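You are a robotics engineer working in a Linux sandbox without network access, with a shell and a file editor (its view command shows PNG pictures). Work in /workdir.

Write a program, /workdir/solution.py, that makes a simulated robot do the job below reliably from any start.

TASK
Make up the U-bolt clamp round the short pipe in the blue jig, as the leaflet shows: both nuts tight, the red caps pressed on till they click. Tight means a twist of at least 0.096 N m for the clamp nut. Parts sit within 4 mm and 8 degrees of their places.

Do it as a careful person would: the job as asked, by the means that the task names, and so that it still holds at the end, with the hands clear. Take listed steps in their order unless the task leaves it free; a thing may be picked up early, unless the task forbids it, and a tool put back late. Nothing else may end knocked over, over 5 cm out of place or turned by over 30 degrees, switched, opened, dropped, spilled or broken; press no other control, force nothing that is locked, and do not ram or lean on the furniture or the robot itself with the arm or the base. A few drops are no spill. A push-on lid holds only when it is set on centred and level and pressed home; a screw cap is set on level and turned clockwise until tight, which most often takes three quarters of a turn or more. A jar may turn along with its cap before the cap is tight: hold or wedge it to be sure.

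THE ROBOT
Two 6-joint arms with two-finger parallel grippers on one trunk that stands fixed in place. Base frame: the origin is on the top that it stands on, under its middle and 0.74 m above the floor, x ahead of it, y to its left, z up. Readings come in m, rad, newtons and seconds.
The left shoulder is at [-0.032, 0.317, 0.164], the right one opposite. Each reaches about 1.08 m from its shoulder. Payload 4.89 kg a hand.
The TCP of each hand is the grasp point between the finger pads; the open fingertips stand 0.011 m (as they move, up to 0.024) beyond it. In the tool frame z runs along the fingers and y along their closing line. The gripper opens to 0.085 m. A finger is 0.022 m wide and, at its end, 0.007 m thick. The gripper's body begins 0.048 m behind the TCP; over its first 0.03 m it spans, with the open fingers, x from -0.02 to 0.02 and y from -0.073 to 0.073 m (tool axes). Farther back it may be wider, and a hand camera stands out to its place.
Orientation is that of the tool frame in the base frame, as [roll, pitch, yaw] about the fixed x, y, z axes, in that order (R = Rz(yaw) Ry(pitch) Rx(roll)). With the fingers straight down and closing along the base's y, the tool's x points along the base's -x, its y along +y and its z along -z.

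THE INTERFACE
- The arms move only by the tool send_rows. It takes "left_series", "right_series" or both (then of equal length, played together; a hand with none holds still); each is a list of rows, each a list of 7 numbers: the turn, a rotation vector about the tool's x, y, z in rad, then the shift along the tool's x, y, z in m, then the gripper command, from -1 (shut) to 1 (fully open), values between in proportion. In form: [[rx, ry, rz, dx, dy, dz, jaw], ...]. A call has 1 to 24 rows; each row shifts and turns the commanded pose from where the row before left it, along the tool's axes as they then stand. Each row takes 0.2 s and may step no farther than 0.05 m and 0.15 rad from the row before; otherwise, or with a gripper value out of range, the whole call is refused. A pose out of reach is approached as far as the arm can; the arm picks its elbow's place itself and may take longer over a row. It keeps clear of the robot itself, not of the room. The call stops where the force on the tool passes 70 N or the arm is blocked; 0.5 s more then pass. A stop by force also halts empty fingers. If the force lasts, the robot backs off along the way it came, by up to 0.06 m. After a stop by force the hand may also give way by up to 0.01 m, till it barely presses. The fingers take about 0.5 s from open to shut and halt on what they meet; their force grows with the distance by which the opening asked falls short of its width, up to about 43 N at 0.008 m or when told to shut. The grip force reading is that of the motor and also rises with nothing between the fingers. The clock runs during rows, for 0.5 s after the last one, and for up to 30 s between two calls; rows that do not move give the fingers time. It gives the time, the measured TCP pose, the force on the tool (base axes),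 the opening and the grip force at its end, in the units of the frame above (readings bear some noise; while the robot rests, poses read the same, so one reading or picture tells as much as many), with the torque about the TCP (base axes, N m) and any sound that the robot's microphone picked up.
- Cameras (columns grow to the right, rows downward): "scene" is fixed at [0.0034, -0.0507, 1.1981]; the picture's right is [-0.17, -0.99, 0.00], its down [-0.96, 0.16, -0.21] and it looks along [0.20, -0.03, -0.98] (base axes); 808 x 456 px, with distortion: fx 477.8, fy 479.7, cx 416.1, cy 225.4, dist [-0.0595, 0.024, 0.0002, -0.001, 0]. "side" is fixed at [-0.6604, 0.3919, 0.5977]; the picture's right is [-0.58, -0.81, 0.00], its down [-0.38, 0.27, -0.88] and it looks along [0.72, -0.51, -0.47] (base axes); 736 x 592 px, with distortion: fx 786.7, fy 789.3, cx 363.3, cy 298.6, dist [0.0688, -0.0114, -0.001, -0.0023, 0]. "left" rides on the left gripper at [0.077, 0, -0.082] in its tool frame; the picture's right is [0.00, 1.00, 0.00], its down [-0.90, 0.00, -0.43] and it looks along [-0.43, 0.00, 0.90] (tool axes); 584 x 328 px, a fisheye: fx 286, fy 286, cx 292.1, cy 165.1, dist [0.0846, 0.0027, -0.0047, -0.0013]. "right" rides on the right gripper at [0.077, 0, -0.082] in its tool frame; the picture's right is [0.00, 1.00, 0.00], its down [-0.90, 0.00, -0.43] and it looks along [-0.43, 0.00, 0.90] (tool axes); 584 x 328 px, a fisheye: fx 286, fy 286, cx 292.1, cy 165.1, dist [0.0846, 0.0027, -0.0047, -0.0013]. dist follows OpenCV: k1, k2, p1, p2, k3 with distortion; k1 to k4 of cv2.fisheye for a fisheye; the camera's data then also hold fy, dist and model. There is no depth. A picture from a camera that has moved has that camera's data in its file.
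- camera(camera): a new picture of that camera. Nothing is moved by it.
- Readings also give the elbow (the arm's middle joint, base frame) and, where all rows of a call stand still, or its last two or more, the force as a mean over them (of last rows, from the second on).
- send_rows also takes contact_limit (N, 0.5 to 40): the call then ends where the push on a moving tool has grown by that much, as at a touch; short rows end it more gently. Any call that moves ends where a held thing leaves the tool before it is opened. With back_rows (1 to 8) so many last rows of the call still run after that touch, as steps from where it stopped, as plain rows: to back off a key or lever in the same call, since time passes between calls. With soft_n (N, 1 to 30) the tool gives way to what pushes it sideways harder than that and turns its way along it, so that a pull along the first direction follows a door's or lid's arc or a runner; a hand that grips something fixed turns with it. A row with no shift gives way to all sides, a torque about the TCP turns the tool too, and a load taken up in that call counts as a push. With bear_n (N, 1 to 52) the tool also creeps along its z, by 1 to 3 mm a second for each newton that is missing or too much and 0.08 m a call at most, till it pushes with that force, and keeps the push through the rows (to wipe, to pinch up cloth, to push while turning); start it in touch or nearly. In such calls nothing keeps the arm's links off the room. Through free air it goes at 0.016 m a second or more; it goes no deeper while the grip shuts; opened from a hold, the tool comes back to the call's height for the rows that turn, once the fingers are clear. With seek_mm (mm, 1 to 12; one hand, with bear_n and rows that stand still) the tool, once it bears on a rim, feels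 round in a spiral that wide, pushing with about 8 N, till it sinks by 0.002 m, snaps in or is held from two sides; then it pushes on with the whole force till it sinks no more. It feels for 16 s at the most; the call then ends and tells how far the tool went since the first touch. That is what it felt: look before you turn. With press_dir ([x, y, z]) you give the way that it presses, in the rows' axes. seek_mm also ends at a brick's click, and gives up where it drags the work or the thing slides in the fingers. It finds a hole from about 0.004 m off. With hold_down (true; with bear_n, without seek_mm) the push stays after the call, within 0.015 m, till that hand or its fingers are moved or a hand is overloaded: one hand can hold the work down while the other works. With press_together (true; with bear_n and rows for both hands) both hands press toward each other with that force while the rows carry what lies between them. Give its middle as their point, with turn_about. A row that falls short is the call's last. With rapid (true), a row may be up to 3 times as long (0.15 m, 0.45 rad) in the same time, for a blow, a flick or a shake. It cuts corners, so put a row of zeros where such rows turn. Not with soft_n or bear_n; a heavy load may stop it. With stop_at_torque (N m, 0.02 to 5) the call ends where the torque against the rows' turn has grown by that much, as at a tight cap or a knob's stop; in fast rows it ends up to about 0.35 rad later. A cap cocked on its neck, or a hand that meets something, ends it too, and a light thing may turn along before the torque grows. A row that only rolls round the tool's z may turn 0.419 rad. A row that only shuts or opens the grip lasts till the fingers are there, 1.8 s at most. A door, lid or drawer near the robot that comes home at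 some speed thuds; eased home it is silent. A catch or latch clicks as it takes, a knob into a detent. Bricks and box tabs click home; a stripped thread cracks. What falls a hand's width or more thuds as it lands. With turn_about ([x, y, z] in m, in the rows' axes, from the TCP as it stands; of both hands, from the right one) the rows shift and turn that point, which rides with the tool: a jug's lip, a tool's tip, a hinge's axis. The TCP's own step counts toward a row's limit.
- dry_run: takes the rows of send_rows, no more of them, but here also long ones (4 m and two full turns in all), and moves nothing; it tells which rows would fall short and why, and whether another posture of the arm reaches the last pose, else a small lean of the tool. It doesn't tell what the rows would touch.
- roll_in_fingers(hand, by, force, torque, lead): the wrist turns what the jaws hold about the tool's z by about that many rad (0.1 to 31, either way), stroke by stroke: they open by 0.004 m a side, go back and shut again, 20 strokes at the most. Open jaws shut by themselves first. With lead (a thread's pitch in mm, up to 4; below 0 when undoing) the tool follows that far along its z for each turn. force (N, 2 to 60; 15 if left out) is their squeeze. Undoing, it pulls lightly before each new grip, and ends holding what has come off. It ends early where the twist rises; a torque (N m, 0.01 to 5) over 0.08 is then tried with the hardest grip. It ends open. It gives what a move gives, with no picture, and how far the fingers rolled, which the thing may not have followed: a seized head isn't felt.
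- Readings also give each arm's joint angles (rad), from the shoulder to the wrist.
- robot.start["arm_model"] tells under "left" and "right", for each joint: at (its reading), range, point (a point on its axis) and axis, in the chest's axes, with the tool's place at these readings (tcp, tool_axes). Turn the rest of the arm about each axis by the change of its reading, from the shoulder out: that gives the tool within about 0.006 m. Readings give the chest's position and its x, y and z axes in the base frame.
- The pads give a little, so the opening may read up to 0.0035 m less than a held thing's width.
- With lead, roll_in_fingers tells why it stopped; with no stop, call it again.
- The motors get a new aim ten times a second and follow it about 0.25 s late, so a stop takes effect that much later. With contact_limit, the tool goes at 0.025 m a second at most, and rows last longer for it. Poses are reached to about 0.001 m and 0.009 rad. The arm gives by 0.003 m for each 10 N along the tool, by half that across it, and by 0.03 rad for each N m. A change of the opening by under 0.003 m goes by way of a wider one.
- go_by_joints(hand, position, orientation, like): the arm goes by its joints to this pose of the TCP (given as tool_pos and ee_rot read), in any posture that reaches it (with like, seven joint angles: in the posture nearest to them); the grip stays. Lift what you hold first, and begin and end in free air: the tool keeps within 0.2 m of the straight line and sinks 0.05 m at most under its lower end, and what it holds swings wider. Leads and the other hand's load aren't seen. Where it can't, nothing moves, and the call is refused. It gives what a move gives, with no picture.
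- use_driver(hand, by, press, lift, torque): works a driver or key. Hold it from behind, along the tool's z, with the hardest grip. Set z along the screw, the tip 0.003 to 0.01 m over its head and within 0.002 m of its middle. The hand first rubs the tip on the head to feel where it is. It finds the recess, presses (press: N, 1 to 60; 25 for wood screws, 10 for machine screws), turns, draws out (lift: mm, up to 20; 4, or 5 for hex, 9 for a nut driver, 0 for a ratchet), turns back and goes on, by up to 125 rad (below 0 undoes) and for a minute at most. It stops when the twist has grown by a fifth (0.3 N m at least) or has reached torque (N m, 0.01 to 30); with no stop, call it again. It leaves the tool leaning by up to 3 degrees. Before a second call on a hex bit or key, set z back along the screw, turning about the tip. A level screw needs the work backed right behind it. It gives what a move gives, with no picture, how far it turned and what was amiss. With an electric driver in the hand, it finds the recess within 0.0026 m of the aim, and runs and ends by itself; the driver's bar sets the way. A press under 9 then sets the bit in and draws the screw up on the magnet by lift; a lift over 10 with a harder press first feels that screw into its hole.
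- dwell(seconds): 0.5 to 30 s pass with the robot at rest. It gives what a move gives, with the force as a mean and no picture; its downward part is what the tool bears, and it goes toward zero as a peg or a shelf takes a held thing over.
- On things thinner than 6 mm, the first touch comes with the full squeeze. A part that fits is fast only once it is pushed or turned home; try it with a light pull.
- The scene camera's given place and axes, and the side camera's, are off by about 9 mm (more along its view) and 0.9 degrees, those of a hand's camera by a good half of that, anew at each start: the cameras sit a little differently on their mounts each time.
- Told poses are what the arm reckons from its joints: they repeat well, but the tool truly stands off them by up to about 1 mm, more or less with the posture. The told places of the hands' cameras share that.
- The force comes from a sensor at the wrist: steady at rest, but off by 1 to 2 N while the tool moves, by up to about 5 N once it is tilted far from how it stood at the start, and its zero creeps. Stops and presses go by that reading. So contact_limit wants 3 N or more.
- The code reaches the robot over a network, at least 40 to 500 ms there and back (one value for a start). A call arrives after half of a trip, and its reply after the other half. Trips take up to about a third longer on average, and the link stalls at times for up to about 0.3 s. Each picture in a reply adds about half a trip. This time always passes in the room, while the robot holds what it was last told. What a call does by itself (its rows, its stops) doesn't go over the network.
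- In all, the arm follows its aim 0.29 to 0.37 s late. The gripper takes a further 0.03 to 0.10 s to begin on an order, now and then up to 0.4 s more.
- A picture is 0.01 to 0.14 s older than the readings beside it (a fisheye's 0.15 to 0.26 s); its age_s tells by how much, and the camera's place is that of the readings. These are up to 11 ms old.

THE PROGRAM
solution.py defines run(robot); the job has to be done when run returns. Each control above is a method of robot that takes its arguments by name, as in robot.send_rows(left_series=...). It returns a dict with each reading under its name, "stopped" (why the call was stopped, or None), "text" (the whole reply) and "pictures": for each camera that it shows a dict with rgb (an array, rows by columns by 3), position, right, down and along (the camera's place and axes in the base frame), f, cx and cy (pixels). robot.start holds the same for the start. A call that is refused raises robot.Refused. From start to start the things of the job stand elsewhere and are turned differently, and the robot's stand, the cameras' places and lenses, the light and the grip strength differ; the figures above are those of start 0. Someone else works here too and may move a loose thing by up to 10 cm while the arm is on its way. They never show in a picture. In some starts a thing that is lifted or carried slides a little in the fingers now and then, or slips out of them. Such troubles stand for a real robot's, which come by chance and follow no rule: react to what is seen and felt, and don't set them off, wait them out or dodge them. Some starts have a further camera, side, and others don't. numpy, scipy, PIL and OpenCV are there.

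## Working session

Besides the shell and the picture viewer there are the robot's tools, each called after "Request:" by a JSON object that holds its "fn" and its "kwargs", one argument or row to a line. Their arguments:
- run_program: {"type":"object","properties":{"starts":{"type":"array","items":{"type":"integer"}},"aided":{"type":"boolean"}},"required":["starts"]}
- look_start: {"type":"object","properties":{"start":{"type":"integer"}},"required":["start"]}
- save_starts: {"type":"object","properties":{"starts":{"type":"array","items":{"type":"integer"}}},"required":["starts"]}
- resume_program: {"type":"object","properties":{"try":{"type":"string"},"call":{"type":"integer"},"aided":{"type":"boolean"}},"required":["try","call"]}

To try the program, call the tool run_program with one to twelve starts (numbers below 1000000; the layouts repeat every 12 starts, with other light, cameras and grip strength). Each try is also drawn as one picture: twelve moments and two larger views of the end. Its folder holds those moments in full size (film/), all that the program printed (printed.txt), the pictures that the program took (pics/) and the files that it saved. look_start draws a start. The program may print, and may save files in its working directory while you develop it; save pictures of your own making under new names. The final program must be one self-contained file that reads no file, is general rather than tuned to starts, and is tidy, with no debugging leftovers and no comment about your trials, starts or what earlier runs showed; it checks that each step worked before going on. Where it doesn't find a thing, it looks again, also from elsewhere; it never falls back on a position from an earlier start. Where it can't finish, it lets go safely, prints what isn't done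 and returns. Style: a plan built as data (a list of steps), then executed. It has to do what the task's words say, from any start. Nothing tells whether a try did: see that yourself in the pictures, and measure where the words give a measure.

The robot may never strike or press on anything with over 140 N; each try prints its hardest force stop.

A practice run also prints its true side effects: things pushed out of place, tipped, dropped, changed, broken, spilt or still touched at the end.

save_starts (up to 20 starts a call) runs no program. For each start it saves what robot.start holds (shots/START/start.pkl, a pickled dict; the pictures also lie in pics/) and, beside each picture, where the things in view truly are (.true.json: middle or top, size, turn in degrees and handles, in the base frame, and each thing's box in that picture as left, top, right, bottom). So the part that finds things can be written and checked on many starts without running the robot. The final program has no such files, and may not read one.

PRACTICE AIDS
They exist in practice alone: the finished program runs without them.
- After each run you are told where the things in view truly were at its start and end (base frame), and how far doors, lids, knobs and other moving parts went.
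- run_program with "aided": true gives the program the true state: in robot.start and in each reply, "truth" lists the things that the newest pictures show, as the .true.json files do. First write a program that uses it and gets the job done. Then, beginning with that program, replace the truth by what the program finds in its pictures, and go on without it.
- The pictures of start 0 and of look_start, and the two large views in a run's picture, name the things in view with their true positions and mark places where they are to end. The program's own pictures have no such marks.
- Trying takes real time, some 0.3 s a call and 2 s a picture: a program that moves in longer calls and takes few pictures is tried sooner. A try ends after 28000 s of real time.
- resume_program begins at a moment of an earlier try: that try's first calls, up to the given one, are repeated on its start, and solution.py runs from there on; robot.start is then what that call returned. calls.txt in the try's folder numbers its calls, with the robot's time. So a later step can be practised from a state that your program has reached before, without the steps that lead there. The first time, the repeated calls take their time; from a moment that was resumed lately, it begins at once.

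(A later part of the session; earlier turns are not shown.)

```bash
cd /workdir && cat src/c_vision.py
```

```text
# ---------------------------------------------------------------- seeing

CELL, TILE, DIRECTIONS = 1.5 * MM, 54, 8
MAP_CORNER, MAP_CELLS = np.array([-0.24, -0.72]), np.array([600, 920])


class Sight:
    """What a hand's camera takes in from one pose of the hand."""

    def __init__(self, arm, tool, screens):
        self.arm, self.lens, self.tool, self.screens = arm, arm.lens, tool, screens

    @property
    def eye(self):
        return carry(self.tool, self.arm.mount[:3, 3])

    def spread(self, angle):
        """How far from the picture's middle a ray at this angle falls, in focal lengths."""
        k = np.append(self.lens.get('dist', []), np.zeros(5))
        if self.lens.get('model') == 'fisheye':
            return angle * np.polyval([k[3], k[2], k[1], k[0], 1], angle ** 2)
        slope = np.tan(angle)
        return slope * np.polyval([k[4], k[1], k[0], 1], slope ** 2)

    def project(self, points):
        local = carry(inverse(self.tool @ self.arm.mount), points)
        aside = length(local[..., :2]) + 1e-12
        scale = self.spread(np.arctan2(aside, local[..., 2]).clip(0, 1.4)) / aside
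        focus = self.lens['f'], self.lens.get('fy', self.lens['f'])
        return local[..., :2] * scale[..., None] * focus + (self.lens['cx'], self.lens['cy'])

    def shows(self, points, screens=(), border=3):
        pixels = self.project(points)
        seen = ((pixels > border) & (pixels + border < self.lens['rgb'].shape[1::-1])).all(-1)
        seen[seen] = ~screened(points[seen], self.eye, [*self.screens, *screens])
        return seen

    def covers(self, spots, screens=(), radius=0.02):
        """Which spots of the bench show whole, and not too far aslant to make out a part."""
        rims = (spots[:, None] + circle(0.01 * Z, radius, count=4)).reshape(-1, 3)
        whole = self.shows(rims, screens).reshape(-1, 4).all(1)
        return whole & (unit(self.eye - spots)[:, 2] > 0.74)


class View(Sight):
    """A picture from a hand's camera."""

    def __init__(self, arm, tool, screens, rgb):
        super().__init__(arm, tool, screens)
        self.rgb = cv2.GaussianBlur(rgb.astype(np.float32), (0, 0), 0.7)
        self.slopes = np.gradient(self.rgb, axis=(1, 0))
        self.grain = np.percentile(length(np.hypot(*self.slopes)), 40)
        self.grey = np.median(self.rgb[:len(rgb) * 2 // 3].reshape(-1, 3), axis=0)

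    def outline(self, shape, pose, screens=()):
        """The shape's visible edge points, and the edges' normals in the picture."""
        points, tangents = shape.outline(carry(inverse(pose), self.eye))
        seen = self.shows(carry(pose, points), screens)
        points, tangents = points[seen], tangents[seen]
        run = self.project(carry(pose, points + MM * tangents)) - self.project(carry(pose, points))
        return points, unit(run[:, ::-1] * (1, -1))

    def share(self, shape, pose, screens=()):
        """How much of the shape's outline is in sight."""
        points, _ = shape.outline(carry(inverse(pose), self.eye))
        return self.shows(carry(pose, points), screens).sum() / (len(points) + 1)

    def coloured(self, kind, pose, screens=()):
        """Whether the picture has the kind's colour just inside its outline."""
        points, _ = self.outline(kind.shape, pose, screens)
        if not len(points):
            return False
        inside = carry(pose, 0.8 * points + 0.2 * kind.shape.edges[:, :3].mean(0))
        patch = sampled(self.rgb, self.project(inside)[None])[0]
        return tinted(kind.colour, *(np.median(patch, axis=0) + 4) / (self.grey + 4))

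    def matches(self, shape, pose, reach, screens=()):
        """For each edge point, the nearest clear edge of the picture within reach (pixels)."""
        points, normals = self.outline(shape, pose, screens)
        if not len(points):
            return points, normals, normals, np.zeros(0)
        pixels = self.project(carry(pose, points))
        steps = np.arange(-reach - 0.5, reach + 0.51, 0.5)
        grid = pixels[:, None] + steps[:, None] * normals[:, None]
        right, down = (sampled(slope, grid, cv2.INTER_CUBIC) for slope in self.slopes)
        cos, sin = normals.T[..., None, None]
        slope, askew = length(right * cos + down * sin), length(right * sin - down * cos)[:, 1:-1]
        before, peak, after = slope[:, :-2], slope[:, 1:-1], slope[:, 2:]
        offset = steps[1:-1] + (before - after) / np.minimum(before - 2 * peak + after, -1e-6) / 4
        strength = np.where((peak >= before) & (peak >= after) & (peak > askew), peak, 0)
        best = np.arange(len(points)), (strength * np.exp(-(steps[1:-1] / reach) ** 2)).argmax(1)
        weights = (strength ** 2 / (strength ** 2 + 2 * askew ** 2 + (2.5 * self.grain) ** 2))[best]
        return points, normals, pixels + offset[best].clip(-9, 9)[:, None] * normals, weights

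    def edge_map(self, screens):
        """How clear an edge each cell of the bench top shows, for each direction of edge."""
        ticks = [low + (4 * np.arange(n // 4) + 1.5) * CELL for low, n in zip(MAP_CORNER, MAP_CELLS)]
        coarse = np.stack(np.meshgrid(*ticks, [0.0], indexing='ij'), -1)[:, :, 0]
        seen = self.shows(coarse.reshape(-1, 3), screens).reshape(coarse.shape[:2])
        pixels, seen = (cv2.resize(part.astype(np.float32), None, fx=4, fy=4)
                        for part in (self.project(coarse), seen))
        plan = cv2.GaussianBlur(sampled(self.rgb, pixels), (0, 0), 0.6)
        slope_x, slope_y = np.gradient(plan, axis=(0, 1))
        xx, xy, yy = (np.einsum('ijk,ijk->ij', a, b) for a, b in
                      ((slope_x, slope_x), (slope_x, slope_y), (slope_y, slope_y)))
        layers = []
        for angle in np.arange(DIRECTIONS) * PI / DIRECTIONS:
            along = xx * np.cos(angle) ** 2 + xy * np.sin(2 * angle) + yy * np.sin(angle) ** 2
            clear = (xx + yy - 3 * along).clip(0) / (xx + yy + (2 * self.grain) ** 2)
            clear = np.where(seen > 0.9, clear, 0.1).astype(np.float32)
            layers.append((clear + cv2.dilate(clear, np.ones((3, 3)))) / 2)
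        return sliding_window_view(np.array(layers), (TILE, TILE), axis=(1, 2))

    def proposals(self, edge_map, shape, poses, tiles):
        """The best match to the shape in each tile of the bench, of these poses shifted about."""
        found, eye = [], self.eye
        for tile in tiles[self.shows(tiles, border=-40) | (unit(eye - tiles)[:, 2] > 0.8)]:
            best = 0.0, None
            for pose in poses:
                pose = moved(pose, tile)
                points, tangents = shape.outline(carry(inverse(pose), eye))
                rays = carry(pose, [points, points + MM * tangents]) - eye
                stretch = -eye[2] / rays[..., 2:]
                spots, ahead = (eye + rays * stretch)[..., :2]
                layer = np.round(np.arctan2(*(ahead - spots).T[::-1]) * DIRECTIONS / PI).astype(int)
                cells = np.round((spots - MAP_CORNER) / CELL - TILE / 2).clip(0, MAP_CELLS - TILE)
                scores = edge_map[(layer % DIRECTIONS, *cells.astype(int).T)].sum(0) / (len(spots) + 1)
                if scores.max() > best[0]:
                    shift = (np.array(divmod(scores.argmax(), TILE)) - TILE / 2) * CELL
                    best = scores.max(), moved(pose, (*shift / stretch.mean(), 0))
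            found.append(best)
        return [pose for score, pose in sorted(found, key=lambda f: -f[0]) if score > 0.35]


def sampled(image, pixels, method=cv2.INTER_LINEAR):
    return cv2.remap(image, pixels.astype(np.float32), None, method,
                     borderMode=cv2.BORDER_REPLICATE)


def misfit(view, pose, matches):
    points, normals, targets, _ = matches
    return ((view.project(carry(pose, points)) - targets) * normals).sum(1)


def fit(view, shape, guess, slack, screens=(), axes=np.eye(3), reaches=(4, 2.5, 1.5)):
    """The pose near the guess that best lays the shape's edges on the picture's edges.

    slack gives the likely error of the guess along and about the axes; 0 holds it.
    Also returns the support: the share of the edges that were found where they should be.
    """
    spans = np.diag(slack)[:, np.nonzero(slack)[0]]
    state = np.zeros(spans.shape[1])

    def posed(values):
        return moved(guess, axes @ (spans @ values)[:3], axes @ (spans @ values)[3:])

    def errors(values):
        return np.append(misfit(view, posed(values), found) * found[3], 0.2 * values)

    for reach in reaches:
        found = view.matches(shape, posed(state), reach, screens)
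        state = least_squares(errors, state, loss='cauchy', f_scale=reach / 3, max_nfev=8).x
    hits = found[3] * (np.abs(misfit(view, posed(state), found)) < 1)
    return posed(state), hits.sum() / (len(hits) + 2)


def best_fit(view, shape, guesses, slack, *args, **options):
    fits = [fit(view, shape, guess, slack, *args, **options) for guess in guesses]
    return max(fits, key=lambda result: result[1])
```

```bash
cd /workdir && cat src/d_motion.py
```

```text
# ---------------------------------------------------------------- the arms

HANDS = {'right': -1, 'left': 1}
DOWN = turned(X, PI)
JOINT_LOW = np.array([-1.5, -1.6, 0.2, -1.1, 0.5, -2.98])
JOINT_HIGH = np.array([2.45, 1.9, 2.8, 4.7, 2.64, 2.98])
JOINT_COST = np.array([1, 1, 0.8, 0.5, 0.5, 0.25])
PARKED = {'left': np.array([1.75, 0.03, 0.45, 0.48, PI / 2, 0.5]),
          'right': np.array([2.3, 0.0, 0.45, 0.45, PI / 2, 0.5])}
UPPER_ARM, FOREARM, WRIST_SIDE, WRIST_LINK, HAND_LENGTH = 0.425, 0.392, 0.134, 0.1, 0.242
FULLY_OPEN = 0.085
RANDOM = np.random.default_rng(0)

# Capsules of an arm: foot, shoulder, upper arm, elbow, forearm and three wrist links.
LINK_RADII = np.array([0.086, 0.066, 0.058, 0.06, 0.042, 0.042, 0.042, 0.042])
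LINK_BALLS = [0, 4, 9, 4, 12, 6, 5, 5]
# Capsules of the camera mast between the arms: start, end, radius.
MAST = np.array([[0, 0, 0, 0, 0, 0.035, 0.052],
                 [0, 0, 0.1, -0.1, 0, 0.5, 0.02],
                 [-0.07, 0.012, 0.1, 0.064, 0.012, 0.1, 0.018],
                 [-0.07, -0.012, 0.1, 0.064, -0.012, 0.1, 0.018],
                 [-0.1, 0, 0.5, -0.2, 0, 0.9, 0.035],
                 [-0.2, -0.04, 0.97, -0.2, 0.04, 0.97, 0.09]])


def arm_root(hand):
    return np.array([0.06, 0.42 * HANDS[hand], 0.164])


def arm_axes(hand, swing):
    """The level directions along the arm's plane and across it."""
    cos, sin, side = np.cos(swing), np.sin(swing), HANDS[hand]
    return cos * X - side * sin * Y, -sin * X - side * cos * Y


def forward(hand, joints):
    """Tool poses, and the starts and ends of the links' capsules, for rows of joint angles."""
    swing, lift, bend, nod, lean, roll = np.atleast_2d(joints).T[..., None]
    out, across = arm_axes(hand, swing)
    root = arm_root(hand) + 0 * out
    upper = UPPER_ARM * (np.sin(lift) * out + np.cos(lift) * Z)
    elbow = root + 0.007 * across + upper
    wrist = elbow + FOREARM * (np.sin(lift + bend) * out + np.cos(lift + bend) * Z)
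    knuckle = wrist + (WRIST_SIDE - 0.007) * across
    pitch = lift + bend - nod
    link = np.cos(pitch) * out - np.sin(pitch) * Z
    head = knuckle + WRIST_LINK * link
    z = np.cos(lean) * across - np.sin(lean) * (np.sin(pitch) * out + np.cos(pitch) * Z)
    x = HANDS[hand] * np.sin(roll) * np.cross(z, link) - np.cos(roll) * link
    tools = np.tile(np.eye(4), (len(out), 1, 1))
    tools[:, :3] = np.stack([x, np.cross(z, x), z, head + HAND_LENGTH * z], -1)
    starts = [root - 0.16 * Z, root + 0.04 * across, root + 0.138 * across, elbow, elbow,
              wrist - 0.02 * across, knuckle - 0.015 * link, head - 0.02 * z]
    ends = [root + 0.015 * Z, root + 0.158 * across, root + 0.138 * across + upper,
            elbow + 0.145 * across, wrist, knuckle, head + 0.01 * link, head + 0.1 * z]
    return tools, np.stack(starts, 1), np.stack(ends, 1)


def backward(hand, tools):
    """Joint angles for tool poses, with the elbow up; rows of NaN where there are none."""
    tools = np.reshape(tools, (-1, 4, 4))
    x, z = tools[:, :3, 0], tools[:, :3, 2]
    head = tools[:, :3, 3] - HAND_LENGTH * z - arm_root(hand)
    with np.errstate(invalid='ignore'):
        swing = (np.arctan2(-HANDS[hand] * head[:, 1], head[:, 0])
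                 - np.arcsin(WRIST_SIDE / length(head[:, :2])))
        out, across = arm_axes(hand, swing[:, None])
        lean = np.arccos((z * across).sum(1))
        pitch = np.arctan2(-(z * out).sum(1), -z[:, 2])
        link = np.cos(pitch)[:, None] * out - np.sin(pitch)[:, None] * Z
        knuckle = head - WRIST_LINK * link
        far, high = (knuckle * out).sum(1), knuckle[:, 2]
        bend = np.arccos((far ** 2 + high ** 2 - UPPER_ARM ** 2 - FOREARM ** 2)
                         / (2 * UPPER_ARM * FOREARM))
    lift = np.arctan2(far, high) - np.arctan2(FOREARM * np.sin(bend),
                                              UPPER_ARM + FOREARM * np.cos(bend))
    roll = np.arctan2(HANDS[hand] * (x * np.cross(z, link)).sum(1), -(x * link).sum(1))
    joints = np.stack([swing, lift, bend, lift + bend - pitch, lean, roll], 1)
    joints[~((joints > JOINT_LOW) & (joints < JOINT_HIGH)).all(1)] = np.nan
    return joints


def fingertip(opening):
    """How far the fingertips stand beyond the TCP; they swing on parallel links."""
    return np.sqrt(0.057 ** 2 - (opening / 2 - 0.0063) ** 2) - 0.033


def hand_balls(opening):
    """Balls (x, y, z, radius) in the tool's frame that cover the gripper and its camera."""
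    half, tip = opening / 2, fingertip(opening)
    balls = [(0, 0, -0.11, 0.04), (0.05, 0, -0.11, 0.016), (0.083, 0, -0.094, 0.024)]
    for side in (-1, 1):
        balls += [(x, side * (half + 0.0035), tip - back, 0.0045)
                  for x in (-0.0075, 0, 0.0075) for back in (0.0045, 0.012)]
        for x in (-0.005, 0.005):
            balls += [(x, side * (half + 0.007), tip - 0.024, 0.008),
                      (x, side * (half + 0.012), tip - 0.04, 0.013),
                      (x, side * (0.5 * half + 0.033), tip - 0.06, 0.016),
                      (x, side * (0.25 * half + 0.047), -0.07, 0.017)]
        balls.append((0, side * 0.02, -0.076, 0.028))
    return np.array(balls)


def fingers_shape(opening):
    """The fingers as they stand in the hand camera's way."""
    half, tip = opening / 2 / MM, fingertip(opening) / MM
    shape = Shape()
    for s in (-1, 1):
        shape.solid(np.vstack([corners((-12, 12), (s * half, s * (half + 9)), [tip + 1]),
                               corners((-12, 12), (s * half, s * (half + 20)), [tip - 38])]))
        shape.solid(np.vstack([corners((-20, 20), (s * half, s * (half + 32)), [tip - 37]),
                               corners((-20, 20), (s * 8, s * 75), [-70])]))
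    return shape


def arm_capsules(hand, joints):
    _, starts, ends = forward(hand, joints)
    return np.column_stack([starts[0], ends[0], LINK_RADII])


def capsule_solids(capsules):
    shape = Shape()
    for capsule in capsules / MM:
        shape.rod(capsule[:3], capsule[3:6], 0.92 * capsule[6], 8)
    return shape.solids


@dataclass
class Space:
    """What an arm keeps clear of: things by the gap, the robot and the room by the berth."""
    hand: str
    balls: np.ndarray
    capsules: np.ndarray
    room: list
    things: list
    gap: float
    berth: float

    def margins(self, joints):
        """The room to spare at each row of joint angles, from each obstacle."""
        tools, starts, ends = forward(self.hand, joints)
        link = np.repeat(np.arange(8), LINK_BALLS)
        share = np.concatenate([np.linspace(0, 1, count) for count in LINK_BALLS])[:, None]
        in_hand = self.balls[:, :3] @ tools[:, :3, :3].transpose(0, 2, 1) + tools[:, None, :3, 3]
        points = np.hstack([starts[:, link] * (1 - share) + ends[:, link] * share, in_hand])
        radii = np.concatenate([LINK_RADII[link], self.balls[:, 3]])[:, None]
        wrist = sum(LINK_BALLS[:5])
        others = segment_distance(points, self.capsules[:, :3], self.capsules[:, 3:6])
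        own = segment_distance(points[:, wrist:], starts[:, :3], ends[:, :3])
        spare = [others - self.capsules[:, 6] - radii - self.berth,
                 own - LINK_RADII[:3] - radii[wrist:] - 0.008,
                 solid_distances(points, self.room) - radii - self.berth,
                 solid_distances(points[:, wrist:], self.things) - radii[wrist:] - self.gap]
        return np.hstack([part.min(1) for part in spare])

    def clearance(self, joints):
        """The least margin at each row of joint angles; below zero where the arm cannot be."""
        joints = np.atleast_2d(joints)
        result = np.full(len(joints), -1.0)
        rows = np.flatnonzero(~np.isnan(joints).any(1))
        for first in range(0, len(rows), 200):
            result[rows[first:first + 200]] = self.margins(joints[rows[first:first + 200]]).min(1)
        return result

    def clearance_at(self, tools):
        return self.clearance(backward(self.hand, tools))

    def passable(self, start, end, least):
        count = int(np.abs((end - start) * JOINT_COST).sum() / 0.025) + 2
        way = np.linspace(start, end, count)
        return all((self.margins(part) >= least).all() for part in (way[::8], way))

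    def route(self, start, goal, rounds=150):
        """Joint angles to pass through, from two random trees grown till they meet."""
        least = np.minimum(0, self.margins([start, goal]).min(0) - MM)
        if self.passable(start, goal, least):
            return [start, goal]
        low, high = np.minimum(start, goal), np.maximum(start, goal)
        trees = [[start]], [[goal]]
        vias = [backward(self.hand, moved(tool, rise * Z))[0]
                for rise in (0.03, 0.06, 0.15) for tool in forward(self.hand, [start, goal])[0]]
        for spread in np.linspace(0.3, 1.2, rounds):
            via = RANDOM.uniform(low - spread, high + spread)
            via[3:5] = np.array([via[1] + via[2], PI / 2]) + RANDOM.normal(0, 0.1 * spread, 2)
            vias.append(np.clip(via, JOINT_LOW, JOINT_HIGH))
        vias = np.array(vias)[self.clearance(vias) > 0]
        detours = length((vias - start) * JOINT_COST) + length((vias - goal) * JOINT_COST)
        for via in vias[detours.argsort()]:
            joined = []
            for tree in trees:
                nearest = sorted(tree, key=lambda way: length((way[-1] - via) * JOINT_COST))
                way = next((w for w in nearest[:3] if self.passable(w[-1], via, least)), None)
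                if way:
                    tree.append(way + [via])
                    joined.append(way)
            if len(joined) == 2:
                return self.shortened(joined[0] + [via] + joined[1][::-1], least)
        if self.berth < 0.015:
            raise Setback(f'the {self.hand} arm has no clear way')
        return replace(self, berth=0.012).route(start, goal, 4 * rounds)

    def shortened(self, way, least):
        for skip in range(len(way) - 1, 1, -1):
            if self.passable(way[0], way[skip], least):
                return way[:1] + self.shortened(way[skip:], least)
        return way[:1] + self.shortened(way[1:], least) if len(way) > 1 else way


def poses_along(hand, way):
    """Tool poses, one for each row, that take the arm through these joint angles."""
    poses = []
    for start, end in zip(way, way[1:]):
        fine = forward(hand, np.linspace(start, end, 21))[0]
        steps = np.array([difference(a, b) for a, b in zip(fine, fine[1:])])
        count = int((20 * length(steps) / [0.04, 0.135]).max()) + 1
        poses += list(forward(hand, np.linspace(start, end, count + 1)[1:])[0])
        poses.append(poses[-1])
    return poses


def rows_between(start, poses, opening):
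    jaw = float(np.clip(2 * opening / FULLY_OPEN - 1, -1, 1))
    rows = []
    for before, after in zip([start] + poses, poses):
        shift, turn = difference(np.eye(4), inverse(before) @ after)
        rows.append([*turn.tolist(), *shift.tolist(), jaw])
    return rows
```

```bash
cd /workdir && cat src/e_arm.py src/f_bench.py
```

```text
class Arm:
    """One arm: its readings, its moves, its camera and what it holds."""

    def __init__(self, bench, hand):
        self.bench, self.hand = bench, hand
        self.aim, self.opening = self.tool, FULLY_OPEN
        self.lens = self.picture()
        self.mount = self.told_mount = inverse(self.tool) @ self.camera_pose(self.lens)
        self.jig = self.load = self.grip = None

    def read(self, name):
        return self.bench.reply[f'{self.hand}_{name}']

    @property
    def tool(self):
        turn = Rotation.from_euler('xyz', self.read('ee_rot')).as_rotvec()
        return frame(self.read('tool_pos'), turn)

    @property
    def joints(self):
        return np.delete(self.read('joint angles'), 2)

    @property
    def other(self):
        return next(arm for arm in self.bench.arms if arm is not self)

    @property
    def parked(self):
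        return np.abs(self.joints - PARKED[self.hand]).max() < 0.15

    def effort(self, tools):
        """How much moving it takes to get to each of these poses."""
        way = np.abs((backward(self.hand, tools) - self.joints) * JOINT_COST).sum(1)
        return way + (0 if self.other.parked else 3)

    def call(self, control, **arguments):
        try:
            self.bench.reply = getattr(self.bench.robot, control)(**arguments)
        except self.bench.robot.Refused as refusal:
            self.aim = self.tool
            raise Setback(f'the robot refused a move: {refusal}') from refusal
        return self.bench.reply

    def send(self, poses, **options):
        """Go through the poses. Returns whether a guarded move ended at a touch."""
        for first in range(0, len(poses), 24):
            part = poses[first:first + 24]
            rows = {f'{self.hand}_series': rows_between(self.aim, part, self.opening)}
            reply = self.call('send_rows', **rows, **options)
            short = length(difference(part[-1], self.tool)[0]) > 0.012 and 'bear_n' not in options
            astray = reply['stopped'] or 'bear_n' in options or 'out of reach' in reply['text']
            self.aim = self.tool if astray or short else part[-1]
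            self.check_load()
            if reply['stopped'] and 'as much as was asked' in reply['stopped']:
                return True
            if reply['stopped'] or short:
                raise Setback(reply['stopped'] or f'the {self.hand} arm fell short')
        return False

    def check_load(self):
        if self.load and self.read('opening') < self.load.kind.width - 0.007:
            thing, self.load = self.load, None
            self.bench.lose(thing, self.tool[:3, 3])
            raise Setback(f'the {thing.kind.name} slipped out of the fingers')

    def glide(self, goal, step=0.025):
        self.send(straight(self.aim, goal, step) + [goal])

    def feel(self, goal, force=4, step=0.004):
        """Move straight and slowly; returns whether something was touched on the way."""
        return self.send(straight(self.aim, goal, step) + [goal], contact_limit=force)

    def settle(self, goal):
        """Go to the goal, then take out what is left of the error."""
        self.glide(goal)
        for _ in range(3):
            error = difference(self.tool, goal)[0]
            if length(error * (1, 1, 0.5)) < 0.35 * MM:
                break
            self.glide(moved(self.aim, error))
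        self.aim = goal
        if length(difference(self.tool, goal)[0]) > 0.002:
            self.aim = self.tool
            raise Setback(f'the {self.hand} arm fell short')

    def rise(self, height):
        self.glide(moved(self.aim, max(height - self.aim[2, 3], 0) * Z))

    def jaws(self, opening):
        self.opening = opening
        self.send([self.aim])

    def release(self, opening):
        self.load = None
        self.jaws(min(opening, FULLY_OPEN))

    def follow(self, goal):
        opening = max(self.opening, self.read('opening'))
        space = self.bench.space(self, opening, travelling=True, other=self.other.joints)
        self.send(poses_along(self.hand, space.route(self.joints, goal)))
        self.aim = self.tool

    def park(self):
        if not self.parked:
            self.follow(PARKED[self.hand])

    def travel(self, tool):
        self.other.park()
        self.follow(backward(self.hand, tool)[0])

    def picture(self):
        return self.bench.robot.camera(camera=self.hand)['pictures'][self.hand]

    @staticmethod
    def camera_pose(picture):
        axes = np.column_stack([picture['right'], picture['down'], picture['along']])
        return frame(picture['position'], Rotation.from_matrix(axes).as_rotvec())

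    def screens(self, tool, opening, joints):
        """The parts of the robot that may stand in this camera's way."""
        own = capsule_solids(arm_capsules(self.hand, joints)[:3])
        return fingers_shape(opening).solids_at(tool) + own + STANDING[self.other.hand]

    def look(self):
        picture, tool = self.picture(), self.tool
        tool[:3, :3] = (self.camera_pose(picture) @ inverse(self.told_mount))[:3, :3]
        screens = self.screens(tool, self.read('opening'), self.joints)
        return View(self, tool, screens, picture['rgb'])


STANDING = {hand: capsule_solids(np.vstack([MAST[:4], arm_capsules(hand, joints)[:3]]))
            for hand, joints in PARKED.items()}


def over(place, height, yaw, tilt=0.0):
    """A tool pose with the fingers down, tilted about their closing line."""
    return frame((place[0], place[1], height), yaw * Z) @ DOWN @ turned(Y, tilt)


def turns(count, span=2 * PI):
    return np.arange(count) * span / count


# ---------------------------------------------------------------- the bench

FOUND, STILL_THERE = 0.55, 0.42
OVERVIEW_HEIGHT, SEARCH_HEIGHT = 0.37, 0.2
NARROW = 0.004


class Bench:
    """The two arms, and what is known of the things in front of them."""

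    def __init__(self, robot):
        self.robot, self.reply = robot, robot.start
        self.arms = [Arm(self, hand) for hand in HANDS]
        self.things, self.mounted, self.last_seen, self.tumbled = [], {}, {}, set()

    def known(self, kind):
        return [thing for thing in self.things if thing.kind is kind]

    def missing(self, kind):
        everything = self.things + list(self.mounted.values()) + [arm.load for arm in self.arms]
        return sum(thing.kind is kind for thing in everything if thing) < kind.count

    def solids(self, without=None):
        everything = self.things + list(self.mounted.values())
        return [solid for thing in everything if thing is not without for solid in thing.solids]

    def lose(self, thing, place):
        self.last_seen[thing.kind] = place
        self.tumbled.add(thing.kind)

    @property
    def middle(self):
        return next((jig.pose[:3, 3] for jig in self.known(JIG)), 0.15 * X - 0.1 * Y)

    def grid(self, step):
        """Points all over the work area, which lies round the jig."""
        ticks = np.arange(-0.24 + step / 2, 0.33, step), np.arange(-0.45 + step / 2, 0.52, step)
        return self.middle + corners(*ticks, [0])

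    def space(self, arm, opening, travelling=False, without=None, other=None):
        """The arm's obstacles. On a journey it also keeps above whatever may have been moved."""
        x, y, _ = self.middle
        room = [beyond(Y, y + 0.615), beyond(X, x + 0.45),
                hull(corners((x - 0.02, 1), (-1.5, y - 0.53), (0, 0.27))),
                hull(corners((-0.1, 1), (-1.5, y - 0.53), (0, 0.06)))]
        room += next((leaflet.solids for leaflet in self.known(LEAFLET)),
                     [hull(corners((0.25, 1), (-0.6, 0.6), (0, 0.28)))])
        other = PARKED[arm.other.hand] if other is None else other
        capsules = np.vstack([MAST, arm_capsules(arm.other.hand, other)])
        balls = hand_balls(opening)
        if not travelling:
            things = self.solids(without) + [beyond(-Z, 0.004)]
            return Space(arm.hand, balls, capsules, room, things, 0.5 * MM, 0.007)
        things = [beyond(-Z, -0.1 if self.missing(HOLDER) else -0.05),
                  hull(self.middle + corners((-0.042, 0.042), (-0.046, 0.046), (0, 0.1)))]
        things += [solid for kind in (UBOLT, PIPE) for t in self.known(kind) for solid in t.solids]
        if arm.load:
            points = carry(arm.grip, arm.load.kind.shape.vertices)
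            balls = np.vstack([balls, np.insert(points[::len(points) // 50 + 1], 3, 0, axis=1)])
        return Space(arm.hand, balls, capsules, room, things, 0.012, 0.03)

    def match(self, view, kind, guess, screens, reaches=(4, 2.5, 1.5)):
        """Fit a thing that rests somewhere near the guess; no support if its colour is wrong."""
        spin = 0 if kind.folds == ROUND and abs(guess[2, 2]) > 0.9 else 0.1
        slack = [0.004, 0.004, 0, 0, 0, spin]
        pose, support = fit(view, kind.shape, guess, slack, screens, reaches=reaches)
        return pose, support * view.coloured(kind, pose, screens)

    def review(self, view, kinds=LOOSE):
        """Bring what is known up to date with a picture."""
        for thing in [thing for thing in self.things if thing.kind in kinds]:
            screens = self.solids(thing)
            clear = view.share(thing.kind.shape, thing.pose, screens) > 0.6
            if clear and unit(view.eye - thing.centre)[2] > 0.74:
                pose, support = self.match(view, thing.kind, thing.pose, screens)
                if support > STILL_THERE:
                    thing.pose = pose
                else:
                    self.things.remove(thing)
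                    self.last_seen[thing.kind] = thing.centre
        edge_map = functools.cache(lambda: view.edge_map(self.solids()))
        for kind in filter(self.missing, kinds):
            screens = self.solids()
            guesses = [guess for guess in self.guesses(view, kind, edge_map)
                       if view.share(kind.shape, guess, screens) > 0.55]
            finds = [self.match(view, kind, guess, screens, (5, 3, 2, 1.5)) for guess in guesses]
            for pose, support in sorted(finds, key=lambda find: -find[1]):
                if support > FOUND and self.missing(kind):
                    self.admit(Thing(kind, pose))

    def guesses(self, view, kind, edge_map):
        """Likely poses of such a thing: in the place made for it, or anywhere on the bench."""
        yield from (thing.pose @ frame(place) for thing in self.things
                    for carried, place in thing.kind.carries if carried is kind)
        if kind in (UBOLT, WASHER) and kind not in self.tumbled:
            return
        for tumble in (0,) + (kind.tumbles if kind in self.tumbled else ()):
            if kind is LEAFLET:
                yaws = np.arange(-0.6, 0.6, 0.02)
            elif kind.folds == ROUND and not tumble:
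                yaws = [0]
            else:
                span = 2 * PI / (1 if tumble else kind.folds)
                yaws = turns(int(span * kind.radius / 0.004) + 1, span)
            poses = [turned(Z, yaw) @ kind.resting(turned(Y, tumble)) for yaw in yaws]
            found = view.proposals(edge_map(), kind.shape, poses, self.grid(0.07))
            yield from itertools.islice((pose for pose in found if view.coloured(kind, pose)), 4)

    def admit(self, find):
        """Take in a find. Of two things that seem to share a place, the larger is the real one."""
        def within(a, b):
            return solid_distances(a.centre, b.solids).min() < 0.004

        def rival(thing):
            carried = any(kind is find.kind for kind, _ in thing.kind.carries)
            return not carried and (within(find, thing) or within(thing, find))

        rivals = list(filter(rival, self.things))
        if all(thing.kind.radius < find.kind.radius for thing in rivals):
            self.things = [thing for thing in self.things if thing not in rivals] + [find]

    def lookouts(self, height):
        """Poses from which either hand can look at the bench."""
        tools = np.array([over(place, height, yaw, 0.25)
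                          for place in self.grid(0.1) for yaw in turns(4)])
        for arm in self.arms:
            joints = backward(arm.hand, tools)
            for row in np.flatnonzero(self.space(arm, NARROW, True).clearance(joints) > 0):
                yield Sight(arm, tools[row], arm.screens(tools[row], NARROW, joints[row]))

    def search(self, kinds, enough, near=None, looks=14, height=SEARCH_HEIGHT):
        """Look where most is left unseen, again and again, till enough has been found."""
        if enough():
            return True
        spots = self.grid(0.035)
        odds = 0.2 + np.exp(-(length(spots - self.middle) / 0.35) ** 2)
        if near is not None:
            odds += 40 * np.exp(-(length((spots - near)[:, :2]) / 0.11) ** 2)
        sights, solids = list(self.lookouts(height)), self.solids()
        cover = np.array([sight.covers(spots, solids) for sight in sights])
        for _ in range(min(looks, len(sights))):
            effort = np.array([sight.arm.effort(sight.tool)[0] for sight in sights])
            best = (cover @ odds / (6 + effort)).argmax()
            arm = sights[best].arm
            arm.opening = NARROW
            arm.travel(sights[best].tool)
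            self.review(arm.look(), kinds)
            if enough():
                return True
            odds[cover[best]] *= 0.15
            cover[best] = False
        return False

    def calibrate(self, arm):
        """Learn how the camera sits on the hand, and the jig's pose, from views all round it."""
        jig = self.known(JIG)[0]
        tools = [over(self.middle, 0.13, yaw) @ frame(-0.025 * X) for yaw in turns(4)]
        space, arm.opening = self.space(arm, FULLY_OPEN, True), FULLY_OPEN
        tools = [tool for tool in tools if space.clearance_at(tool)[0] > 0]
        if len(tools) < 2:
            raise Setback(f'the {arm.hand} hand cannot get over the jig')
        tools.sort(key=lambda tool: backward(arm.hand, tool)[0, 5])
        views, found = [], []
        starts = [moved(jig.pose, shift) for shift in circle(0 * Z, 0.005, count=5)]
        for tool in [moved(tools[0], 0.07 * Z)] + tools:
            arm.travel(tool)
            views.append(arm.look())
            pose, _ = best_fit(views[-1], JIG.shape, starts, [0.01, 0.01, 0.005, 0, 0, 0.03],
                               reaches=(8, 5, 3, 2))
            found.append(views[-1].matches(JIG.shape, pose, 2))

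        def apply(state):
            arm.mount = arm.told_mount @ frame(0.004 * state[:3], 0.007 * state[3:6])
            return moved(jig.pose, (*0.02 * state[6:8], 0), 0.05 * state[8] * Z)

        def errors(state):
            pose = apply(state)
            misfits = [misfit(view, pose, m) * m[3] for view, m in zip(views, found)]
            return np.concatenate(misfits + [0.3 * state])

        state = np.zeros(9)
        for reach in (2, 1.5, 1.5):
            state = least_squares(errors, state, loss='soft_l1', f_scale=0.4).x
            found = [view.matches(JIG.shape, apply(state), reach) for view in views]
        pose = apply(state)
        if min((m[3] * (np.abs(misfit(v, pose, m)) < 1)).mean() for v, m in zip(views, found)) < 0.15:
            raise Setback(f'the views of the jig from the {arm.hand} hand disagree')
        arm.jig = jig.pose = pose if pose[0, 0] > 0 else pose @ turned(Z, PI)
        return views
```

```bash
cd /workdir && cat dev/harness.py dev/survey.py dev/lay.py dev/mont.py; ls runs; ls runs/014_start21 | head -50
```

```text
# development only: logs calls, saves views, compares with the layout's true places
import pickle,time,sys,os,glob
sys.path.insert(0,'/workdir/dev'); import lay
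np.set_printoptions(precision=4,suppress=True,linewidth=200)
NAMES={'U-bolt':'u-bolt','pipe':'short pipe','washer':'clamp washer','nut':'clamp nut','cap':'red thread cap','holder':'black holder'}
class Dev: n=0; log=None; truth=None; t0=time.time()
def log(*a):
    if Dev.log is None: Dev.log=open('log.txt','w')
    print(*a,file=Dev.log,flush=True)
def stack():
    f=sys._getframe(2); names=[]
    while f and f.f_code.co_name!='run': names.append(f.f_code.co_name); f=f.f_back
    return '<'.join([n for n in names if n not in('send','call')][:3])
_call,_look,_pic,_match=Arm.call,Arm.look,Arm.picture,Bench.match
def call(s,control,**kw):
    Dev.n+=1; r=_call(s,control,**kw)
    extra={k:v for k,v in r.items() if not k.startswith(('left_','right_','chest','stopped','head')) and 'joints allow' not in k and k not in('t','text','pictures','truth','arm_model')}
    log(f'#{Dev.n}',stack(),s.hand[0],r['t'],f'cpu{time.process_time():.0f}',(s.tool[:3,3]*1000).round(1),'F',s.read('contact_force'),'op',s.read('opening'),s.read('grasp_force'),'TOUCH' if 'as much as was asked' in (r['stopped'] or '') else r['stopped'] or '',extra or '')
    return r
def picture(s):
    Dev.n+=1; r=s.bench.robot.camera(camera=s.hand); Dev.truth=r.get('truth'); Dev.pic=r['pictures'][s.hand]; return Dev.pic
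def look(s):
    v=_look(s); v.n=Dev.n; b=s.bench; tag=stack().split('<')[0]
    pickle.dump(dict(Dev.pic,tool=v.tool,hand=s.hand,opening=s.read('opening'),joints=s.joints,truth=Dev.truth,mount=s.mount,grip=s.grip,load=s.load and s.load.kind.name,jig=s.jig,
        things=[(t.kind.name,t.pose) for t in b.things],mounted=[(t.kind.name,t.pose) for t in b.mounted.values()]),open(f'v{Dev.n:03d}_{tag}.pkl','wb'))
    pickle.dump({a.hand:(a.mount,a.jig) for a in b.arms},open('cal.pkl','wb'))
    log(f'#{Dev.n} look',stack())
    if s.load and Dev.truth:
        for t in Dev.truth:
            if t['name']==NAMES.get(s.load.kind.name,s.load.kind.name) and length(t['centre']-v.tool[:3,3])<.08: log('    true in hand',(carry(inverse(v.tool),t['centre'])*1000).round(1),'tilt',t['tilt'])
    return v
def match(s,view,kind,*a,**k):
    pose,sup=_match(s,view,kind,*a,**k)
    T=[t for t in Dev.truth or [] if t['name']==NAMES.get(kind.name,kind.name)]; c=Thing(kind,pose).centre
    e=min([length((t['centre']-c)[:2]) for t in T]+[.999])*1000
    log(f"    {'scan' if len(a)>2 else 'keep'} {kind.name} {(c[:2]*1000).round(1)} {sup:.2f} err {e:.1f}"); return pose,sup
Arm.call,Arm.look,Arm.picture,Bench.match=call,look,picture,match
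def run(robot):
    b=Bench(robot)
    for a in b.arms: a.rise(OVERVIEW_HEIGHT)
    ok=b.search((LEAFLET,JIG),lambda:not(b.missing(LEAFLET) or b.missing(JIG)),np.array([.3,-.05,0]),height=OVERVIEW_HEIGHT)
    print(ok,[(t.kind.name,t.pose[:3,3].round(3),round(np.degrees(np.arctan2(t.pose[1,0],t.pose[0,0])),1)) for t in b.things])
    for a in sorted(b.arms,key=lambda a:a.parked): b.calibrate(a)
    ok=b.search(LOOSE,lambda:False,looks=7)
    print([k.name for k in LOOSE if b.missing(k)],time.time()-Dev.t0,time.process_time())
import json,glob,pickle,sys,numpy as np
def things(i):
    seen={}
    for f in glob.glob(f'/workdir/shots/{i}/pics/*.true.json'):
        for t in json.load(open(f))['things']:
            if 'centre' in t: seen[(t['name'],tuple(t['centre']))]=t
    return [seen[k] for k in sorted(seen)]
if __name__=='__main__':
  for i in map(int,sys.argv[1:]):
    d=pickle.load(open(f'/workdir/shots/{i}/start.pkl','rb'))
    print(i,'L',d['left_tool_pos'],'R',d['right_tool_pos'],list(d['pictures']))
    print('   ','; '.join(f"{t['name'].split()[-1]} {t['centre'][0]*1000:.0f},{t['centre'][1]*1000:.0f}"+(f"@{t['yaw']:.0f}" if t['name'].split()[-1] not in('nut','cap','washer') and 'yaw' in t else '') for t in things(i) if 'post' not in t['name'] and t['name'] not in('clamp washer','black holder')))
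import sys,cv2,numpy as np,pickle
# usage: mont.py out cols scale files...
out,cols,sc=sys.argv[1],int(sys.argv[2]),float(sys.argv[3])
crop=None; fs=sys.argv[4:]
if ':' in fs[0]: crop=list(map(int,fs[0].split(':'))); fs=fs[1:]
ims=[]
for f in fs:
    im=pickle.load(open(f,'rb'))['rgb'][...,::-1].copy() if f.endswith('pkl') else cv2.imread(f)
    if crop: im=im[crop[1]:crop[3],crop[0]:crop[2]]
    im=cv2.resize(im,None,fx=sc,fy=sc,interpolation=cv2.INTER_CUBIC if sc>1 else cv2.INTER_AREA)
    cv2.putText(im,f.split('/')[-1][:-4],(3,12),0,0.45,(0,255,255),1); ims.append(im)
H=max(i.shape[0] for i in ims);W=max(i.shape[1] for i in ims)
ims=[np.pad(i,((0,H-i.shape[0]),(0,W-i.shape[1]),(0,0))) for i in ims]
while len(ims)%cols: ims.append(ims[0]*0)
cv2.imwrite(out,np.vstack([np.hstack(ims[i:i+cols]) for i in range(0,len(ims),cols)]))
002_start10
003_start0
004_start0
005_start0
006_start2
007_start7
008_start7
009_start7
010_start7
011_start7
012_start20
013_start20
013_start21
013_start22
013_start23
014_start21
014_start23
014_start24
014_start25
014_start26
014_start27
014_start28
014_start29
014_start30
014_start31
014_start32
014_start34
cal.pkl
calls.txt
film
film.png
log.txt
pics
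printed.txt
solution.py
v008_search.pkl
v011_calibrate.pkl
v013_calibrate.pkl
v015_calibrate.pkl
v017_calibrate.pkl
v019_calibrate.pkl
```

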